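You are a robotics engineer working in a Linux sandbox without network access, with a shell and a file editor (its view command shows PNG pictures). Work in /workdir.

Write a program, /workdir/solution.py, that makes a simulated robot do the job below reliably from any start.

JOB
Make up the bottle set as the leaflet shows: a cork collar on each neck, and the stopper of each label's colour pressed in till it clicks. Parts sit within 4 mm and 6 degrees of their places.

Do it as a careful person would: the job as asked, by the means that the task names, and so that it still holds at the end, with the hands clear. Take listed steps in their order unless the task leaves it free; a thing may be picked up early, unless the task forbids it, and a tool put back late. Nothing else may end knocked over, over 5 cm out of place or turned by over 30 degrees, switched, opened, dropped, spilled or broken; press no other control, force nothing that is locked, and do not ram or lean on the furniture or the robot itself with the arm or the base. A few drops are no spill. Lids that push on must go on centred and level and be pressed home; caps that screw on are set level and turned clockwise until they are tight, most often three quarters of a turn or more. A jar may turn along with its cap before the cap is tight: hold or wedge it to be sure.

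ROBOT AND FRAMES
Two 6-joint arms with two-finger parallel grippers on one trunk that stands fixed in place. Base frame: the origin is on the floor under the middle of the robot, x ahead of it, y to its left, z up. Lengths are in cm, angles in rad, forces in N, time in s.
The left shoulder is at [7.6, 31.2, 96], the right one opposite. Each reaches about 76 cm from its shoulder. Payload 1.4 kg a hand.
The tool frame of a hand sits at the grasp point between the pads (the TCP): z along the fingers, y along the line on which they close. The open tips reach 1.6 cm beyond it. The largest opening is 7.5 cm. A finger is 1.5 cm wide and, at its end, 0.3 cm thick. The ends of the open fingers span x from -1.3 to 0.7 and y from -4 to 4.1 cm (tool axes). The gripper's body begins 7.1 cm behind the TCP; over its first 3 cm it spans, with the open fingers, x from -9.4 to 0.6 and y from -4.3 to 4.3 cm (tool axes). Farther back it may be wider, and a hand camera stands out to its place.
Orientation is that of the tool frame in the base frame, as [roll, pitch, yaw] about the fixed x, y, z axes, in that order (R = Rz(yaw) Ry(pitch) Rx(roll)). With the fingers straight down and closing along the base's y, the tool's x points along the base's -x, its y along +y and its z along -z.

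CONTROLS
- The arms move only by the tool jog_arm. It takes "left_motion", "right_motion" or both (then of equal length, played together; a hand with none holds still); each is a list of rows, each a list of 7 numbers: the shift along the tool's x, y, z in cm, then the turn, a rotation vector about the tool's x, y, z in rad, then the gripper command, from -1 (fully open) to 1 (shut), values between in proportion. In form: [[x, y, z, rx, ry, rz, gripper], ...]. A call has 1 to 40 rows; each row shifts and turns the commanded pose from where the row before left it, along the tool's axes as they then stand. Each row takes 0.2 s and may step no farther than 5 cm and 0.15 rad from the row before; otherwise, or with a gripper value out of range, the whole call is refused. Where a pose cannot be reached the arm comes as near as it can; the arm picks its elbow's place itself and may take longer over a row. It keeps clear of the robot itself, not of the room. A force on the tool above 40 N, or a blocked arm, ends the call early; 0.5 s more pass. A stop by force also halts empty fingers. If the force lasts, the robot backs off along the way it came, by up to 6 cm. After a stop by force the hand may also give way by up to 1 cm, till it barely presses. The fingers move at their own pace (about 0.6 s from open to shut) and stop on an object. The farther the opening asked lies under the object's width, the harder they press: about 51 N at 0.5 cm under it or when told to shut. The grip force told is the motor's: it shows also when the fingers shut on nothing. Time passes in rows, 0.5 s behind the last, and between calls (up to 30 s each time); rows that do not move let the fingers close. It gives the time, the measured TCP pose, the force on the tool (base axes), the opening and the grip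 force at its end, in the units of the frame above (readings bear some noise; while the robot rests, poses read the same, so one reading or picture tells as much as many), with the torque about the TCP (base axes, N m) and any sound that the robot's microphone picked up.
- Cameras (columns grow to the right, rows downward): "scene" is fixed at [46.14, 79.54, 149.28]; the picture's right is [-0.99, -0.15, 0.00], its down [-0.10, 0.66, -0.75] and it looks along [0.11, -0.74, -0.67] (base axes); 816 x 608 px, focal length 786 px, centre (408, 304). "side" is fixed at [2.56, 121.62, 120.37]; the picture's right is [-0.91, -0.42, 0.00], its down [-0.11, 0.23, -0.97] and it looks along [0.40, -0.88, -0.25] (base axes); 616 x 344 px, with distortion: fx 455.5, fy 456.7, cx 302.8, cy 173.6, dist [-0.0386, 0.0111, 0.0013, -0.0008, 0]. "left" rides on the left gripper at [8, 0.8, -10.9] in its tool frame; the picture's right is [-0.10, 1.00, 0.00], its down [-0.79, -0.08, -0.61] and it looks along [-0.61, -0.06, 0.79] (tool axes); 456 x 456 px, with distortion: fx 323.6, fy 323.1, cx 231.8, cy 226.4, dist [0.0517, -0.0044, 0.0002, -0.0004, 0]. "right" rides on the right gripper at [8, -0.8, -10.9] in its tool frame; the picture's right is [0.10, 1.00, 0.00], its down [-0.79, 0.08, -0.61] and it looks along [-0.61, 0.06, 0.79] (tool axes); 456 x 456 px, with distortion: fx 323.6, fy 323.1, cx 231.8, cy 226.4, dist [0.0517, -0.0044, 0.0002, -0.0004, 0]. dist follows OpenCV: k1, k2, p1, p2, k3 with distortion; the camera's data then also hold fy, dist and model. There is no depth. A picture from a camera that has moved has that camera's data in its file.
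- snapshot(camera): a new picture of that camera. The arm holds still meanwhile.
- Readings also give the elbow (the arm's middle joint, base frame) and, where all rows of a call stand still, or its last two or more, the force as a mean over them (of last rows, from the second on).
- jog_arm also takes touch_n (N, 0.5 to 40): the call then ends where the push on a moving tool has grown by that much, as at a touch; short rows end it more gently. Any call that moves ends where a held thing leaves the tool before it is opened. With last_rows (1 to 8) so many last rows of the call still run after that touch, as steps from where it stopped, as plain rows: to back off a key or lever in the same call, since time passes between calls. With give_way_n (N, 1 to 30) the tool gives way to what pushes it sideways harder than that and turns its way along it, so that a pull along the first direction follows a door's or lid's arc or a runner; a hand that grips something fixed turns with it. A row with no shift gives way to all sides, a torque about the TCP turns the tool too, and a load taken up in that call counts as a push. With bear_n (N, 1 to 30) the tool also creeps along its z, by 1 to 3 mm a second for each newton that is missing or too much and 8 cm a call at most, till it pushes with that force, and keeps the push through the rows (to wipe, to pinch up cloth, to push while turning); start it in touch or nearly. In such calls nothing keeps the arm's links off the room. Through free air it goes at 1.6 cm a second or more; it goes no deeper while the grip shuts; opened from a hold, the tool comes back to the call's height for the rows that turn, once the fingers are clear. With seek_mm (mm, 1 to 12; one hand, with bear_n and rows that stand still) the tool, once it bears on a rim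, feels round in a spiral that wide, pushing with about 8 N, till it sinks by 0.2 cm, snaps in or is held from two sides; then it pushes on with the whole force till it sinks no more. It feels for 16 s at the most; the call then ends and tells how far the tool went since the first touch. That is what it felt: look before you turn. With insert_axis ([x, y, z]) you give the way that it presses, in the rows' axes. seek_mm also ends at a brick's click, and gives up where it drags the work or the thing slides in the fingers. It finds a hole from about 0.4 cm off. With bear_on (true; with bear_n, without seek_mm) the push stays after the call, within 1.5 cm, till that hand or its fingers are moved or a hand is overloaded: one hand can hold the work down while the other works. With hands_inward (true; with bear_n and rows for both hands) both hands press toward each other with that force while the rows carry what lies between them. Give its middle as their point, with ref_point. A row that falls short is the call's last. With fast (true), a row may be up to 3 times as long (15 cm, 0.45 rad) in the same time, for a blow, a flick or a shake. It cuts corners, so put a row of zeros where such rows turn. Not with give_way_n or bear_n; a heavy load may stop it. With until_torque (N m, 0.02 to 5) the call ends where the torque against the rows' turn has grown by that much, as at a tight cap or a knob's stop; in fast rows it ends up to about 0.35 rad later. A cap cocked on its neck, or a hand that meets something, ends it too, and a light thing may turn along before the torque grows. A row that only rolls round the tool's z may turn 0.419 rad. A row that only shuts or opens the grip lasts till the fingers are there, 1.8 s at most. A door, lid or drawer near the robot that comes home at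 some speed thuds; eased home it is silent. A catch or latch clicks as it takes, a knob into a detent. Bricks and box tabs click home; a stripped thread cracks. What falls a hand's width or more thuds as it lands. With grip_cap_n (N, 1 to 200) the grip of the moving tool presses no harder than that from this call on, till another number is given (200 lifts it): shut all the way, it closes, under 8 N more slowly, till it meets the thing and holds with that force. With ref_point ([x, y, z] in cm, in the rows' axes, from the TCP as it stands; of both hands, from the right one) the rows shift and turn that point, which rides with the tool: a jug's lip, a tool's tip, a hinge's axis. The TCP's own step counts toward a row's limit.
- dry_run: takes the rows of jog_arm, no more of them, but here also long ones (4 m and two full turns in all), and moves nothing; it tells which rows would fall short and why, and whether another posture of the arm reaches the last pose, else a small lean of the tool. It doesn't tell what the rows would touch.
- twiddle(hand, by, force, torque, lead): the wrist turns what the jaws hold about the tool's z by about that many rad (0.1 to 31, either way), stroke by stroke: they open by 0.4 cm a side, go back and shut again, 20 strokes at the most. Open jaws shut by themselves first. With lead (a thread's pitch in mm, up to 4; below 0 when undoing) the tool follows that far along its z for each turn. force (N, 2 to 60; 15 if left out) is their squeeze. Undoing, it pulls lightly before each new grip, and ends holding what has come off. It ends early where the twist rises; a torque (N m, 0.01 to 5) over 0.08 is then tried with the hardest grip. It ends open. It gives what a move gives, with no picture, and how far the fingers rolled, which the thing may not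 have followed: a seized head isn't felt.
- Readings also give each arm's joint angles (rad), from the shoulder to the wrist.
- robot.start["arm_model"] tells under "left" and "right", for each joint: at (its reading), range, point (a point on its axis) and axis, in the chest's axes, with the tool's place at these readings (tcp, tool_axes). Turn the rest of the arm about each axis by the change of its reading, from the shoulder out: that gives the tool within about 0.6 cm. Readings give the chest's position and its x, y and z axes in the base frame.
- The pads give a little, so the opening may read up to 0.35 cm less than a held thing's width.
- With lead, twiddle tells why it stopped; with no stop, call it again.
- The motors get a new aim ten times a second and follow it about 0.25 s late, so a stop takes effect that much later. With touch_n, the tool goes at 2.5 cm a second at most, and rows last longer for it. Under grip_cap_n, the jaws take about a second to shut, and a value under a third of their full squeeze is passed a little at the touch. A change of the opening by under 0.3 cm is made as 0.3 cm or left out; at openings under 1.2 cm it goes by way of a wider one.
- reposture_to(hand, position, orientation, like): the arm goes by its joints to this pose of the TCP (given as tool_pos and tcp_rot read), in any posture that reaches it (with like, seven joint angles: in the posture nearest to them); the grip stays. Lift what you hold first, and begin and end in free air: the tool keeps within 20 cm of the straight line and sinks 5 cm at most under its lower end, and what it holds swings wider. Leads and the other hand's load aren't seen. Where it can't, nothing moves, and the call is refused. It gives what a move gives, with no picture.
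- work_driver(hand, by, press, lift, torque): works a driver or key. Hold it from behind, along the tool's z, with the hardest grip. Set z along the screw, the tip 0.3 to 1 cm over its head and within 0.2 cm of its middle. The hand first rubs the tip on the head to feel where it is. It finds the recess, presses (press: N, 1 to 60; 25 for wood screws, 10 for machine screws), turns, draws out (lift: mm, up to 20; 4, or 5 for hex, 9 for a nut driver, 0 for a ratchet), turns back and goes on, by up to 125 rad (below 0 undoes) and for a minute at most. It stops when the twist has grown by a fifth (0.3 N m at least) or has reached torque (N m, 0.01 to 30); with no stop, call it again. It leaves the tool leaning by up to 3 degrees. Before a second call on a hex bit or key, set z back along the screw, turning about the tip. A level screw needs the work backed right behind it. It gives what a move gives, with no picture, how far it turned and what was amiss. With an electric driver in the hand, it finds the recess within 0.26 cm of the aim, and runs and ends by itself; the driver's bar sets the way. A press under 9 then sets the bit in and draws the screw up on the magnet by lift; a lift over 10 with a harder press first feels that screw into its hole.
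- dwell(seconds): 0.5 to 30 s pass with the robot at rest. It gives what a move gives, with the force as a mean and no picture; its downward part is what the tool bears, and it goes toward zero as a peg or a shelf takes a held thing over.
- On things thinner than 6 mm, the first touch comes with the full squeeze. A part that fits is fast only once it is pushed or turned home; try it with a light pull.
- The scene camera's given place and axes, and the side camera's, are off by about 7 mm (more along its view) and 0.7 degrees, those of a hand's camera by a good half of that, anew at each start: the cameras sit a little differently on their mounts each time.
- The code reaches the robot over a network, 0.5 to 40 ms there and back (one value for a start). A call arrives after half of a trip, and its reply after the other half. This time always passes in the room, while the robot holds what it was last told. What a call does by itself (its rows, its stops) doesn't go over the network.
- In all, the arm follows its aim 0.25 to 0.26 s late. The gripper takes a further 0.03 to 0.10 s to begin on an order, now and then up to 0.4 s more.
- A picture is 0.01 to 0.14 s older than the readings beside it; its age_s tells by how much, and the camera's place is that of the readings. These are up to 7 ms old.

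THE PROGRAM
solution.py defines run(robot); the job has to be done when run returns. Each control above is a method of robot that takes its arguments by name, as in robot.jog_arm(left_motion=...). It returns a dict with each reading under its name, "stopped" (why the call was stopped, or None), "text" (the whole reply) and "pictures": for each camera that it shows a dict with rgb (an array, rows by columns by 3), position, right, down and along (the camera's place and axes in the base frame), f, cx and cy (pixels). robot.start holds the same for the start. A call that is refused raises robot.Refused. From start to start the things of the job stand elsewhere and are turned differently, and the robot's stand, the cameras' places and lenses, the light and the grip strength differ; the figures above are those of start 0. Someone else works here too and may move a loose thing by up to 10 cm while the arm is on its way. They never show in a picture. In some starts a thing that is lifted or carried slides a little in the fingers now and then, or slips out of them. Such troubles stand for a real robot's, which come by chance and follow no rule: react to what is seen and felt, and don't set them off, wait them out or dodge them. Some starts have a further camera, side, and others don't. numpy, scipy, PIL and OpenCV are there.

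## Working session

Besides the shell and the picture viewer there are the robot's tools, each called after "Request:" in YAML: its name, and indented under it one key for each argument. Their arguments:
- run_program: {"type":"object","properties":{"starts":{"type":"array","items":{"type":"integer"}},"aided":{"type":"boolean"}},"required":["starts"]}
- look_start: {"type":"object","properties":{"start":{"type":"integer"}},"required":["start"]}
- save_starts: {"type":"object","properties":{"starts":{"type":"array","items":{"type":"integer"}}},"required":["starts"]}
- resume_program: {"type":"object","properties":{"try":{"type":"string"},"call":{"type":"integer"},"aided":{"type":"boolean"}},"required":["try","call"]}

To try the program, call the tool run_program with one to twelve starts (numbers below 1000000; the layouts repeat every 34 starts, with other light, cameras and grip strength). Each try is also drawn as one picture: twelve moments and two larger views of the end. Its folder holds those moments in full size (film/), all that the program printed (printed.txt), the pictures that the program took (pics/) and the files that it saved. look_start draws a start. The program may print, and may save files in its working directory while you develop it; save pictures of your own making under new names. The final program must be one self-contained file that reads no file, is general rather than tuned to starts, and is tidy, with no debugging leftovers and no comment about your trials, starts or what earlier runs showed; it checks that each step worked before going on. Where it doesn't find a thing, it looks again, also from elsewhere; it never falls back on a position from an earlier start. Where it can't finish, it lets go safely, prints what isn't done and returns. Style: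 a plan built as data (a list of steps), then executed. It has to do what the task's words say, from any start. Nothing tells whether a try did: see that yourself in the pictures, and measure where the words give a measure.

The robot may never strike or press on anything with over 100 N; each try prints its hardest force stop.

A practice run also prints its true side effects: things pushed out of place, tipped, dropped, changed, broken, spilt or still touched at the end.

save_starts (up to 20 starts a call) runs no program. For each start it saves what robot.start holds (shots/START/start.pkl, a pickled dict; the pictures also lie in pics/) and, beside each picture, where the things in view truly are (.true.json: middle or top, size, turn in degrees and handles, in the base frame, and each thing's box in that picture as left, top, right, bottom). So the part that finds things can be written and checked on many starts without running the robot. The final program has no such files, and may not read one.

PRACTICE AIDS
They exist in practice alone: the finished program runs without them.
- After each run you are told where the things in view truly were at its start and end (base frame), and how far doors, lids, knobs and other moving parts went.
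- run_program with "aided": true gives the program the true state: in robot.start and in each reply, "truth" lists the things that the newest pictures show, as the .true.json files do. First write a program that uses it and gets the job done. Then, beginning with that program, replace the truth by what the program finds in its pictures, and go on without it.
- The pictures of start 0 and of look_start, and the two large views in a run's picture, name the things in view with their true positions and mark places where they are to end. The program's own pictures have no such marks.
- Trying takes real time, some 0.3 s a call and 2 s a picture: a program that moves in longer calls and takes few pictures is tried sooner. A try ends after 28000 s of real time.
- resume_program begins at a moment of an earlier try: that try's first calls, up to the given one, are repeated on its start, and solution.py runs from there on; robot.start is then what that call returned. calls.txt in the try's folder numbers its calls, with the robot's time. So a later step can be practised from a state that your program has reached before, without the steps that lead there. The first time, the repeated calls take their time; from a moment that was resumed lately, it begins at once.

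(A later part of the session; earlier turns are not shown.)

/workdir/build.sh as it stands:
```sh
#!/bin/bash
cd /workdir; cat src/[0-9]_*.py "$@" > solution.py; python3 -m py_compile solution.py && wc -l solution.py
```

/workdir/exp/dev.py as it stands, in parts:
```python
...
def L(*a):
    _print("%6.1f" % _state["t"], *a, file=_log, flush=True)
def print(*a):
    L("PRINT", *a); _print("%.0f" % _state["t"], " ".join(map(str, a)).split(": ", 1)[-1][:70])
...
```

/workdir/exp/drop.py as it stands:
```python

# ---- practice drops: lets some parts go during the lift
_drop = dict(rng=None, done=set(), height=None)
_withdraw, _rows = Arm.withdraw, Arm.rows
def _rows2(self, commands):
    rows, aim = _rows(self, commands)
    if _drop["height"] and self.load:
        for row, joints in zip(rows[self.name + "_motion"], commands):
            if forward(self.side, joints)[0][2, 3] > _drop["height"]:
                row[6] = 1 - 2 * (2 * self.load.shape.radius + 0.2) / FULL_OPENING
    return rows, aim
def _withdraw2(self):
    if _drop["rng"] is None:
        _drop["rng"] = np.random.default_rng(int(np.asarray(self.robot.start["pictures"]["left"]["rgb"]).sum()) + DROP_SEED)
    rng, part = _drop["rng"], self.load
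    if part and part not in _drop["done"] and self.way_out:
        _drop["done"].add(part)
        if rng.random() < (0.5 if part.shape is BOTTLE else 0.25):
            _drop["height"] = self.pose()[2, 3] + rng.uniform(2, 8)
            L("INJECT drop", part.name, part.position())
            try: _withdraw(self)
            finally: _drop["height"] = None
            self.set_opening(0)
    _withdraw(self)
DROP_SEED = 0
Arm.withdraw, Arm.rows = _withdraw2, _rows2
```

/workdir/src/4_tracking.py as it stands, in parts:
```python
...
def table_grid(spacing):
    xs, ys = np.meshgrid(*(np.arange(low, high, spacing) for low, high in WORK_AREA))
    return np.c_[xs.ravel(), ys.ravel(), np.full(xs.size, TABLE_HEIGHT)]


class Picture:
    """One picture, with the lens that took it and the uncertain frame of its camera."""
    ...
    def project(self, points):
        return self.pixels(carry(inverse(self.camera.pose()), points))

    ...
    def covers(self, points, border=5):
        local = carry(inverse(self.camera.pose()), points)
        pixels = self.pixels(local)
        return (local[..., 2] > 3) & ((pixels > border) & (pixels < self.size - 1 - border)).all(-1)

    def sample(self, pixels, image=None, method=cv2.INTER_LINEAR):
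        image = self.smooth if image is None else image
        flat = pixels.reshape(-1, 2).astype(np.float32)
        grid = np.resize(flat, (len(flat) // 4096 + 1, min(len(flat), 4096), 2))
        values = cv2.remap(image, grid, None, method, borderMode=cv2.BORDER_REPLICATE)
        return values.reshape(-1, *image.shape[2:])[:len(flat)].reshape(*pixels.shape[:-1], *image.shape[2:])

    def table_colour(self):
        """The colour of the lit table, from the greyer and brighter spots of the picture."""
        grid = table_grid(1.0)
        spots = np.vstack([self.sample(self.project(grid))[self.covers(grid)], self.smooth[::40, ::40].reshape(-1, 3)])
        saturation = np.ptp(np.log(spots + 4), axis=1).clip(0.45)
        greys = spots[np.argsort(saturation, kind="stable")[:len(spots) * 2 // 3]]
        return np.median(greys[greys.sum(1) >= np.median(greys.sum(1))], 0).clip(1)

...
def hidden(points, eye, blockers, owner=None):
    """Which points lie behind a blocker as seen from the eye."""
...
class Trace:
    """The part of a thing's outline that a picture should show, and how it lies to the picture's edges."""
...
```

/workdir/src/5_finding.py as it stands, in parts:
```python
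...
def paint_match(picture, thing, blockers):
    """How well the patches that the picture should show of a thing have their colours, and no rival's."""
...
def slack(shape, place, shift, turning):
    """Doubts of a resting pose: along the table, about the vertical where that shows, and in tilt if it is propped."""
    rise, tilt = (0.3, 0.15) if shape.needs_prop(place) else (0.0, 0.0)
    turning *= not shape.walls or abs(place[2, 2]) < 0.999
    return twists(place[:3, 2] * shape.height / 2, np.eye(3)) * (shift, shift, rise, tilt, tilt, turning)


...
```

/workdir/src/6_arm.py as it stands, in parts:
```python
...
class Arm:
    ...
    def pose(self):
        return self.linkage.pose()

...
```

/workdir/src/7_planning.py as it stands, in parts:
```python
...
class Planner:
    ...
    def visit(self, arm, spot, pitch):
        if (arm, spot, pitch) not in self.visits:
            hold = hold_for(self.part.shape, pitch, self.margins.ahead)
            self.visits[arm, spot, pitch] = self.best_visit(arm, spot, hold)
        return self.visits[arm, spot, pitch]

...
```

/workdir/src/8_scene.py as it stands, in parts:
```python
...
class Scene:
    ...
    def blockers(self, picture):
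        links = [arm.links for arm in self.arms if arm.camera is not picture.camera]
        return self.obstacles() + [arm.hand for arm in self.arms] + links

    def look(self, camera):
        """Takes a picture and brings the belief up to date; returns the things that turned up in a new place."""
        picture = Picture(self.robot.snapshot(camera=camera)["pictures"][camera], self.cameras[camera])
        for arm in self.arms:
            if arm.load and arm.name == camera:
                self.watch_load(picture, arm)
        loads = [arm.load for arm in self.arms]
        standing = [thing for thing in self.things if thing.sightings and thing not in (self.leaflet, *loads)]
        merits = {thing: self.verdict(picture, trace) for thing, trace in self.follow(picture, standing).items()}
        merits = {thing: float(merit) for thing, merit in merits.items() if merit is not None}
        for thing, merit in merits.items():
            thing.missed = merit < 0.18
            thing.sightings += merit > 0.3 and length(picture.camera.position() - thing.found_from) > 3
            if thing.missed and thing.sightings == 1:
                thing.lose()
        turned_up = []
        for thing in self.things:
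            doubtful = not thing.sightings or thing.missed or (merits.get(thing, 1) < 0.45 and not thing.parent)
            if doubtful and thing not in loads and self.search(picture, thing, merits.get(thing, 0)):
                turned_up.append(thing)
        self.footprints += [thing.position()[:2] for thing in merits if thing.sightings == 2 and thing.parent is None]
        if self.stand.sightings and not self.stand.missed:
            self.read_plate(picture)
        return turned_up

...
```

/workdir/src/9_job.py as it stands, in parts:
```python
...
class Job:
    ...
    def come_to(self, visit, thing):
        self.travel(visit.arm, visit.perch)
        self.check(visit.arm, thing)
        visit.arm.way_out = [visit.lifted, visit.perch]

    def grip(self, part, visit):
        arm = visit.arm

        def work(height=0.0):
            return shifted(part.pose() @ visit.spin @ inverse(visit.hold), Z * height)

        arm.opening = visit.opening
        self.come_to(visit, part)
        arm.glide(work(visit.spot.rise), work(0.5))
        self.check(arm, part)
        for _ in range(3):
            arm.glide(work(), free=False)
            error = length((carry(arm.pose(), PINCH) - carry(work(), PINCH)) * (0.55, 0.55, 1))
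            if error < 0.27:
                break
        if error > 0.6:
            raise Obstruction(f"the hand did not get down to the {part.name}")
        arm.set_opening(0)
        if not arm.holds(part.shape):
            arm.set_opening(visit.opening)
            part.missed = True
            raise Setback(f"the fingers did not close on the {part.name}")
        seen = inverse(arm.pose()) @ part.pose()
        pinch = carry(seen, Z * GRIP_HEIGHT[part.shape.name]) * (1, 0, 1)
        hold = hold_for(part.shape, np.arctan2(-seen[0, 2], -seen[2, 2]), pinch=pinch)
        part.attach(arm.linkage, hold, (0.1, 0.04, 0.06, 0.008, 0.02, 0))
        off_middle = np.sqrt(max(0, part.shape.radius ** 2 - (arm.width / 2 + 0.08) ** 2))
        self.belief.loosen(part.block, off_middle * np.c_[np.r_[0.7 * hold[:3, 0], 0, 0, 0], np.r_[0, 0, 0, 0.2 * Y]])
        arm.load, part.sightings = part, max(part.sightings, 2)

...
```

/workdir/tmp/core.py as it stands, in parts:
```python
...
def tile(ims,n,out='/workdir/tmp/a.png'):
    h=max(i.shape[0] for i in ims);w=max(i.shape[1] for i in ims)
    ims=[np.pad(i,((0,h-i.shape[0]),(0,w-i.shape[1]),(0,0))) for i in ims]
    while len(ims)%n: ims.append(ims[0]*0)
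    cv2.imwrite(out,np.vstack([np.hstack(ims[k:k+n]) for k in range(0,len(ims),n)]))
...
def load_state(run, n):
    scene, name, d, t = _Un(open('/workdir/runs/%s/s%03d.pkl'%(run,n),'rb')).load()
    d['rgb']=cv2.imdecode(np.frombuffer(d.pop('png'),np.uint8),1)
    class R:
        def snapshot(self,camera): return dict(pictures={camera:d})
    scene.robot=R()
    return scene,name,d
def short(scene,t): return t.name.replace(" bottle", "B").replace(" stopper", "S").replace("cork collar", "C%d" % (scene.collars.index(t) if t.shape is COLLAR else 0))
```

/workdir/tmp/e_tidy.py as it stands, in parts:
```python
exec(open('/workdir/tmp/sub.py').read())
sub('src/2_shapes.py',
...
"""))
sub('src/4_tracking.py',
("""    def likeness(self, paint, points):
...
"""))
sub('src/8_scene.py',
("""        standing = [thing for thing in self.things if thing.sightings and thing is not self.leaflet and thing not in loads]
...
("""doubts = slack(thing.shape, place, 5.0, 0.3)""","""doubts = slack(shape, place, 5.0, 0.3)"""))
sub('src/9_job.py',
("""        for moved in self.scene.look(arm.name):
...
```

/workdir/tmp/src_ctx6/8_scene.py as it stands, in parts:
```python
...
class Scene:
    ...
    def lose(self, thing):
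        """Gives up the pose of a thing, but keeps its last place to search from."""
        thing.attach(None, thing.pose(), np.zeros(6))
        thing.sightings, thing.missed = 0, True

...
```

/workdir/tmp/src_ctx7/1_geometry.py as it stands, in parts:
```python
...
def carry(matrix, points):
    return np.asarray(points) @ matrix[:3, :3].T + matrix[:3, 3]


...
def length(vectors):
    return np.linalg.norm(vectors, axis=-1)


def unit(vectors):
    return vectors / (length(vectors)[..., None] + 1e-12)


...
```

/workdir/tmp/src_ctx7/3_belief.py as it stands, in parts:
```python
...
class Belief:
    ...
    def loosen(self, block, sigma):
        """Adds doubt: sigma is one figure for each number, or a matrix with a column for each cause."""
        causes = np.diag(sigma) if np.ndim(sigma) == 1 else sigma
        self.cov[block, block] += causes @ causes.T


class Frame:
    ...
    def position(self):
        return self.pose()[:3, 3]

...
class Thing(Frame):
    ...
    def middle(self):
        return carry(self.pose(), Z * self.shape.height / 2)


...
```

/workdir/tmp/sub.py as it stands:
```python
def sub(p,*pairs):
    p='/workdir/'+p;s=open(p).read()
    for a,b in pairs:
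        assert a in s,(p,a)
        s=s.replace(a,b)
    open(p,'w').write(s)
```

View /workdir/tmp/a.png

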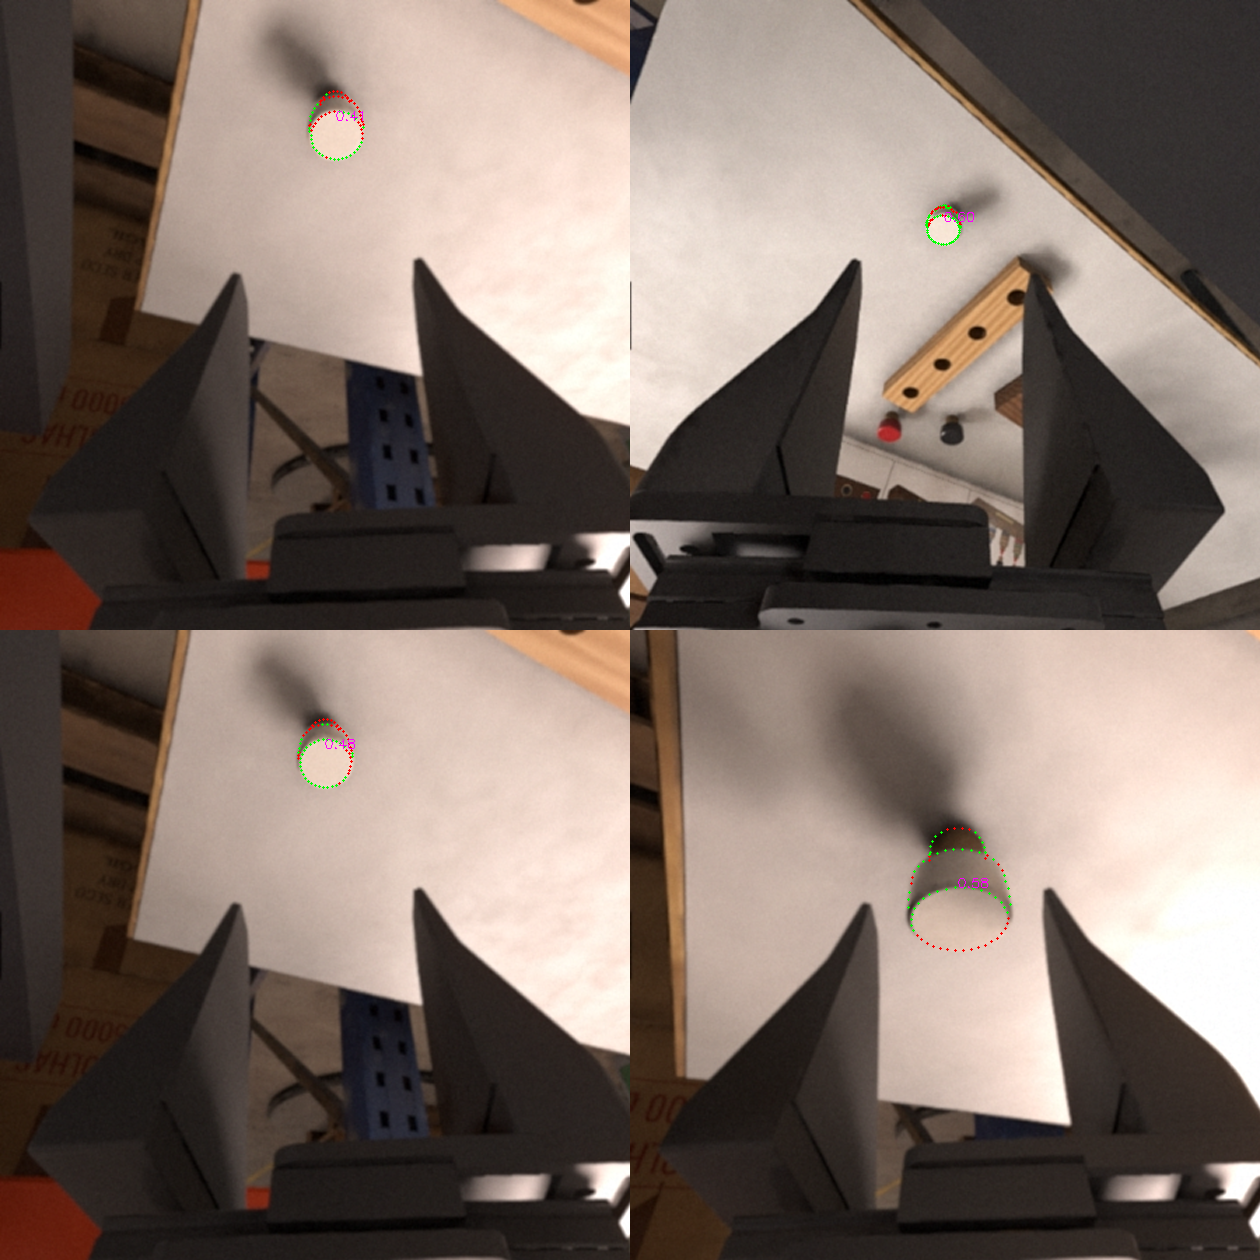

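```bash
cd /workdir/tmp; export OMP_NUM_THREADS=1 OPENBLAS_NUM_THREADS=1; cat > t32.py <<'EOF'
exec(open('/workdir/tmp/core.py').read())
from multiprocessing import Pool
def pick(spots,q=.5):
    saturation = np.ptp(np.log(spots + 4), axis=1).clip(0.45)
    greys = spots[np.argsort(saturation, kind="stable")[:len(spots) * 2 // 3]]
    return np.median(greys[greys.sum(1) >= np.quantile(greys.sum(1),q)], 0).clip(1)
def one(a):
    run,n,foot=a
    scene,name,d=load_state(run,n); pic=Picture(d,scene.cameras[name])
    grid=table_grid(1.0); planes=ConvexHull(foot).equations
    pts=grid[(grid[:,:2]@planes[:,:2].T+planes[:,2]).max(1)<2]; pts=pts[pic.covers(pts)]
    if len(pts)<30: return None
    pts=pts[~hidden(pts,pic.camera.position(),scene.blockers(pic))]
    if len(pts)<30: return None
    c=pic.sample(pic.project(pts)); ref=np.median(c[c.sum(1)>=np.quantile(c.sum(1),.2)],0)
    g=grid[pic.covers(grid)]; uni=pic.smooth[::12,::12].reshape(-1,3)
    # area weighted
    cells=np.unique((pic.project(g)/12).astype(int),axis=0); cs=pic.sample(cells*12.+6) if len(cells) else uni
    return run,n,name,ref,[pic.table_colour(),pick(uni),pick(uni,.7),pick(cs),pick(cs,.65),pick(np.vstack([cs,pic.smooth[::40,::40].reshape(-1,3)]),.6)]
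if __name__=='__main__':
    jobs=[]
    for r in sorted(glob.glob('/workdir/runs/02[234]*')):
        r=r.split('/')[-1]; fs=sorted(glob.glob('/workdir/runs/%s/s0*.pkl'%r))
        if len(fs)<20: continue
        foot=np.array(load_state(r,20)[0].footprints)
        jobs+=[(r,int(f[-7:-4]),foot) for f in fs if int(f[-7:-4])<10 or int(f[-7:-4])%2==0]
    with Pool(2) as p: res=[r for r in p.map(one,jobs,8) if r]
    pickle.dump(res,open('t32.pkl','wb'))
    for sel in ('scene','hand'):
      rs=[r for r in res if (r[2]=='scene')==(sel=='scene')]
      ref=np.array([r[3] for r in rs]); est=np.array([r[4] for r in rs]); e=np.log(est/ref[:,None]); print(sel,len(rs))
      for k in range(e.shape[1]):
        print(k,'bright',np.percentile(e[:,k].mean(1),[0,1,5,50,95,99,100]),'tint',np.percentile(np.ptp(e[:,k],axis=1),[50,95,99,100]))
EOF
time python3 t32.py
```

```text
scene 58
0 bright [-0.265 -0.164 -0.022  0.048  0.146  0.162  0.174] tint [0.007 0.059 0.122 0.163]
1 bright [-0.138 -0.135 -0.125 -0.044  0.03   0.108  0.164] tint [0.01  0.052 0.1   0.118]
2 bright [-0.057 -0.051 -0.044  0.035  0.115  0.191  0.246] tint [0.009 0.061 0.121 0.155]
3 bright [-0.011 -0.006 -0.003  0.069  0.173  0.21   0.244] tint [0.007 0.056 0.119 0.16 ]
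4 bright [0.016 0.017 0.02  0.098 0.209 0.241 0.265] tint [0.009 0.058 0.125 0.168]
5 bright [-0.003  0.005  0.014  0.079  0.186  0.221  0.25 ] tint [0.007 0.056 0.122 0.161]
hand 1223
0 bright [-1.814 -1.379 -0.437  0.008  0.246  0.366  0.651] tint [0.009 0.068 0.133 0.5  ]
1 bright [-0.916 -0.477 -0.284 -0.021  0.152  0.28   0.351] tint [0.008 0.062 0.1   0.229]
2 bright [-0.767 -0.333 -0.12   0.028  0.243  0.366  0.524] tint [0.007 0.047 0.076 0.23 ]
3 bright [-0.825 -0.346 -0.177  0.003  0.177  0.288  0.551] tint [0.008 0.05  0.095 0.268]
4 bright [-0.727 -0.184 -0.072  0.037  0.25   0.354  0.639] tint [0.007 0.044 0.098 0.151]
5 bright [-0.656 -0.267 -0.102  0.02   0.214  0.323  0.592] tint [0.007 0.044 0.081 0.171]
real	0m19.885s
user	0m30.052s
sys	0m1.433s
```

```bash
cd /workdir/tmp; export OMP_NUM_THREADS=1 OPENBLAS_NUM_THREADS=1; cat > t33.py <<'EOF'
exec(open('/workdir/tmp/core.py').read())
from multiprocessing import Pool
def one(a):
    run,n=a
    scene,name,d=load_state(run,n)
    for t in scene.things:
        if not hasattr(t,'mirages'): t.mirages=[];t.found_from=np.zeros(3);t.last_sure=np.eye(4);t.clicked=False
    new=scene.look(name); pic=Picture(d,scene.cameras[name]); bl=scene.blockers(pic)
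    paints={short(scene,t):float(paint_match(pic,t,bl)) for t in scene.things if t.sightings and t is not scene.leaflet and pic.covers(t.middle()) and Trace(pic,t,bl).share>.5}
    return run,n,name,{short(scene,t):t.middle() for t in new},[short(scene,t) for t in scene.things if t.missed],paints,scene.plate_evidence
if __name__=='__main__':
    jobs=[(f.split('/')[3],int(f[-7:-4])) for p in sys.argv[2:] for f in sorted(glob.glob('/workdir/runs/%s*/s0*.pkl'%p))]
    jobs=[j for j in jobs if j[1]<8 or j[1]%2==0]
    with Pool(2) as p: res=p.map(one,jobs,4)
    pickle.dump(res,open(sys.argv[1],'wb'))
EOF
time python3 t33.py a33.pkl 024 022
cd /workdir; cat > tmp/e2.py <<'EOF'
exec(open('/workdir/tmp/sub.py').read())
sub('src/4_tracking.py',
("""        grid = table_grid(1.0)
        spots = np.vstack([self.sample(self.project(grid))[self.covers(grid)], self.smooth[::40, ::40].reshape(-1, 3)])
""","""        spots = self.smooth[::12, ::12].reshape(-1, 3)
"""),
("greys.sum(1) >= np.median(greys.sum(1))]","greys.sum(1) >= np.quantile(greys.sum(1), 0.7)]"))
sub('src/8_scene.py',
("""            if thing.missed and thing.sightings == 1:
                thing.lose()
""","""            if thing.sightings > 1:
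                thing.mirages = []
            elif thing.missed:
                thing.lose()
"""))
sub('src/9_job.py',
("""        arm.opening = visit.opening
        self.come_to(visit, part)
""","""        if not part.parent:
            self.belief.loosen(part.block, slack(part.shape, part.pose(), 0.0, 0.15))
        arm.opening = visit.opening
        self.come_to(visit, part)
"""))
EOF
python3 tmp/e2.py; cd tmp; time python3 t33.py b33.pkl 024 022
```

```text
Still running in the background as job /tmp/bash_jobs.1000/2e503da07cf8 (pid 9120).
real	7m54.437s
user	15m28.396s
sys	0m4.816s
```

```bash
cd /workdir/tmp; cat > t34.py <<'EOF'
import pickle,numpy as np
np.set_printoptions(precision=2,suppress=True,linewidth=200)
A,B=(pickle.load(open(f,'rb')) for f in ('a33.pkl','b33.pkl'))
print(len(A))
for k in ('stand','holder','greenB','brownB','blueB','clearB','redS','blackS','whiteS','yellowS','C'):
    print(k,*[np.percentile([v for r in R for n,v in r[5].items() if n.startswith(k)],[1,5,25,50]) for R in (A,B)])
for a,b in zip(A,B):
    if set(a[3])!=set(b[3]) or a[4]!=b[4]:
        print(a[0],a[1],a[2],'only old',{k:v for k,v in a[3].items() if k not in b[3]},'only new',{k:v for k,v in b[3].items() if k not in a[3]},a[4],b[4])
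print('plate',np.percentile([b[6]-a[6] for a,b in zip(A,B)],[0,1,10,50,90,99,100]))
EOF
python3 t34.py
```

```text
870
stand [0.34 0.59 0.93 0.97] [0.48 0.67 0.93 0.98]
holder [0.26 0.54 0.78 0.87] [0.37 0.51 0.77 0.88]
greenB [0.18 0.41 0.76 0.93] [0.19 0.42 0.77 0.94]
brownB [0.03 0.59 0.84 0.93] [0.47 0.69 0.86 0.95]
blueB [0.03 0.37 0.69 0.93] [0.08 0.41 0.74 0.92]
clearB [0.58 0.8  0.96 1.  ] [0.59 0.84 0.97 1.  ]
redS [0.22 0.45 0.75 0.88] [0.3  0.48 0.77 0.89]
blackS [0.06 0.2  0.68 0.78] [0.11 0.46 0.71 0.8 ]
whiteS [0.15 0.43 0.88 0.96] [0.27 0.45 0.89 0.96]
yellowS [0.17 0.48 0.73 0.84] [0.22 0.51 0.73 0.84]
C [0.2  0.85 0.97 1.  ] [0.83 0.9  0.98 1.  ]
024_start46 1 scene only old {} only new {'whiteS': array([ 53.13, -21.14,  75.7 ])} [] []
024_start46 62 right only old {} only new {} ['yellowS'] []
024_start47 4 right only old {} only new {'yellowS': array([ 54.82, -10.96,  75.7 ])} ['yellowS'] []
024_start60 2 left only old {} only new {} ['brownB'] []
022_start27 38 left only old {} only new {'brownB': array([51.42,  7.61, 78.48])} ['brownB'] []
022_start27 42 left only old {} only new {'brownB': array([51.36,  7.63, 78.43])} ['brownB'] []
plate [-0.05 -0.01 -0.    0.    0.    0.1   0.66]
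```

```bash
cd /workdir; ./build.sh exp/dev.py; ls runs | grep -E "^005" ; ls runs/005*/pics | head -30; ls tmp/*.png | head -40
```

```text
2136 solution.py
005_start0
000_left.json
000_left.png
000_right.json
000_right.png
000_scene.json
000_scene.png
000_side.json
000_side.png
002_scene.json
002_scene.png
003_side.json
003_side.png
006_scene.json
006_scene.png
007_side.json
007_side.png
010_scene.json
010_scene.png
011_side.json
011_side.png
015_scene.json
015_scene.png
016_side.json
016_side.png
020_scene.json
020_scene.png
021_side.json
021_side.png
029_right.json
029_right.png
tmp/a.png
tmp/b.png
tmp/fp_hand.png
tmp/fp_scene.png
tmp/l.png
tmp/lay.png
tmp/m0.png
tmp/m1.png
tmp/m2.png
```

```bash
cd /workdir/tmp; cat > t35.py <<'EOF'
exec(open('/workdir/tmp/core.py').read())
best=[]
def face(a,u): return np.array([a,0.495*u-0.03,0.869*u])
for r in sorted(glob.glob('/workdir/runs/024*')):
    r=r.split('/')[-1]
    for n in range(6,80,2):
        scene,name,d=load_state(r,n); pic=Picture(d,scene.cameras[name]); L=scene.leaflet
        if not L.sightings: continue
        pts=carry(L.pose(),[face(a,u) for a in np.linspace(-20,20,9) for u in np.linspace(1,29,7)])
        ok=pic.covers(pts)&~hidden(pts,pic.camera.position(),[b for b in scene.blockers(pic) if b is not L])
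        lo=np.array([u<12 and a>3 for a in np.linspace(-20,20,9) for u in np.linspace(1,29,7)])
        best.append((ok[lo].mean()**3/length(pic.camera.position()-pts[lo].mean(0))**2*(1 if name!='scene' else 5)*abs(unit(pic.camera.position()-pts[lo].mean(0))@L.pose()[:3,:3]@[0,-.869,.495]),r,n))
best.sort(reverse=True); ims=[]
for s,r,n in best[:2]:
    scene,name,d=load_state(r,n); pic=Picture(d,scene.cameras[name]); L=scene.leaflet
    a,u=np.meshgrid(np.linspace(-21,21,840),np.linspace(20,0,400))
    im=pic.sample(pic.project(carry(L.pose(),np.stack([a,0.495*u-0.03,0.869*u],-1))),pic.rgb,cv2.INTER_CUBIC)
    ims.append(im[...,::-1]); print(s,r,n,name)
tile(ims,1)
EOF
python3 t35.py
```

```text
0.0005208099759967066 024_start50 74 left
0.00046453782746242914 024_start46 42 right
```

View /workdir/tmp/a.png

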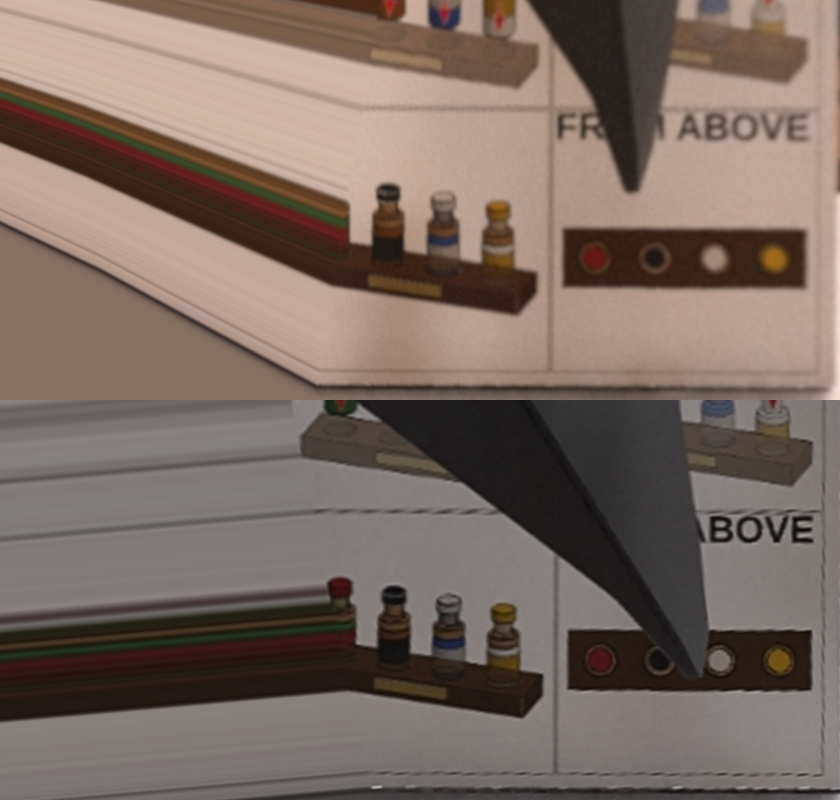

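View /workdir/tmp/l.png

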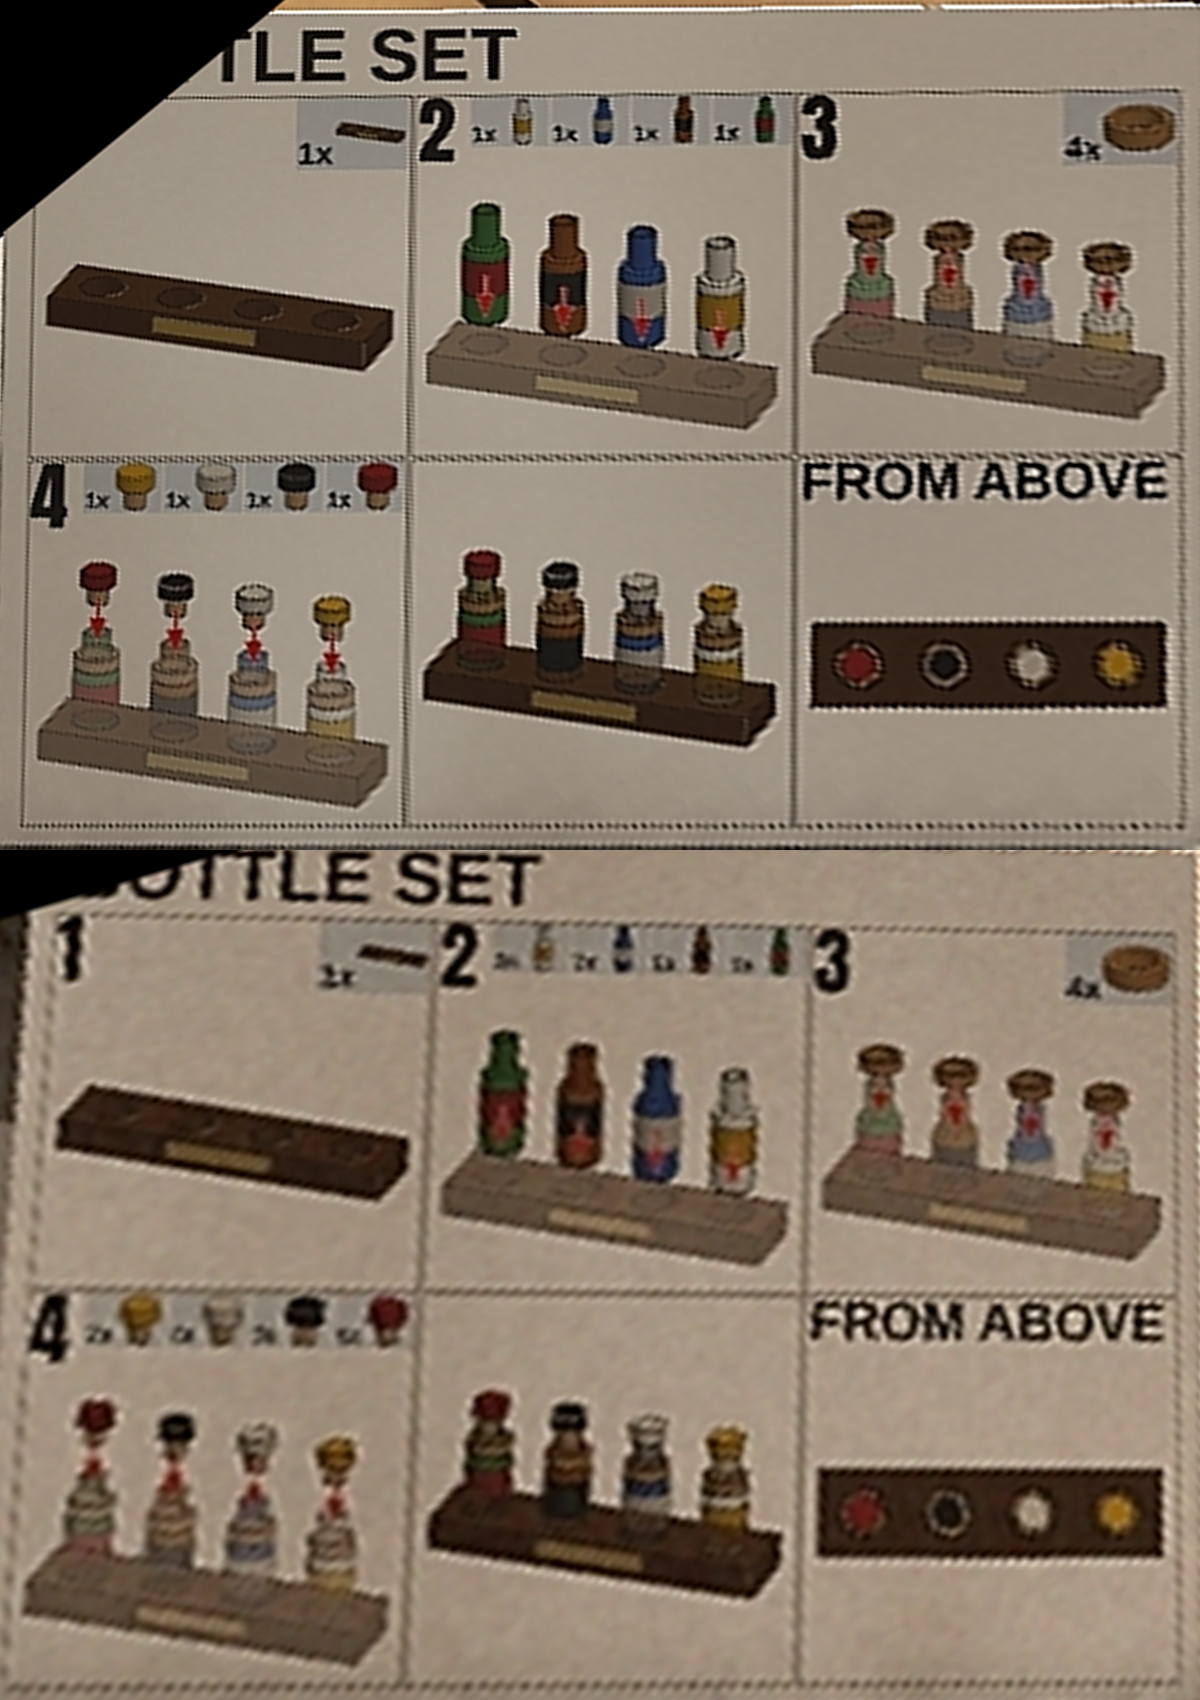

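```bash
cd /workdir; sed -i 's/^DROP_SEED = 0/DROP_SEED = 1/' exp/drop.py; ./build.sh exp/dev.py exp/drop.py
```

```text
2162 solution.py
```

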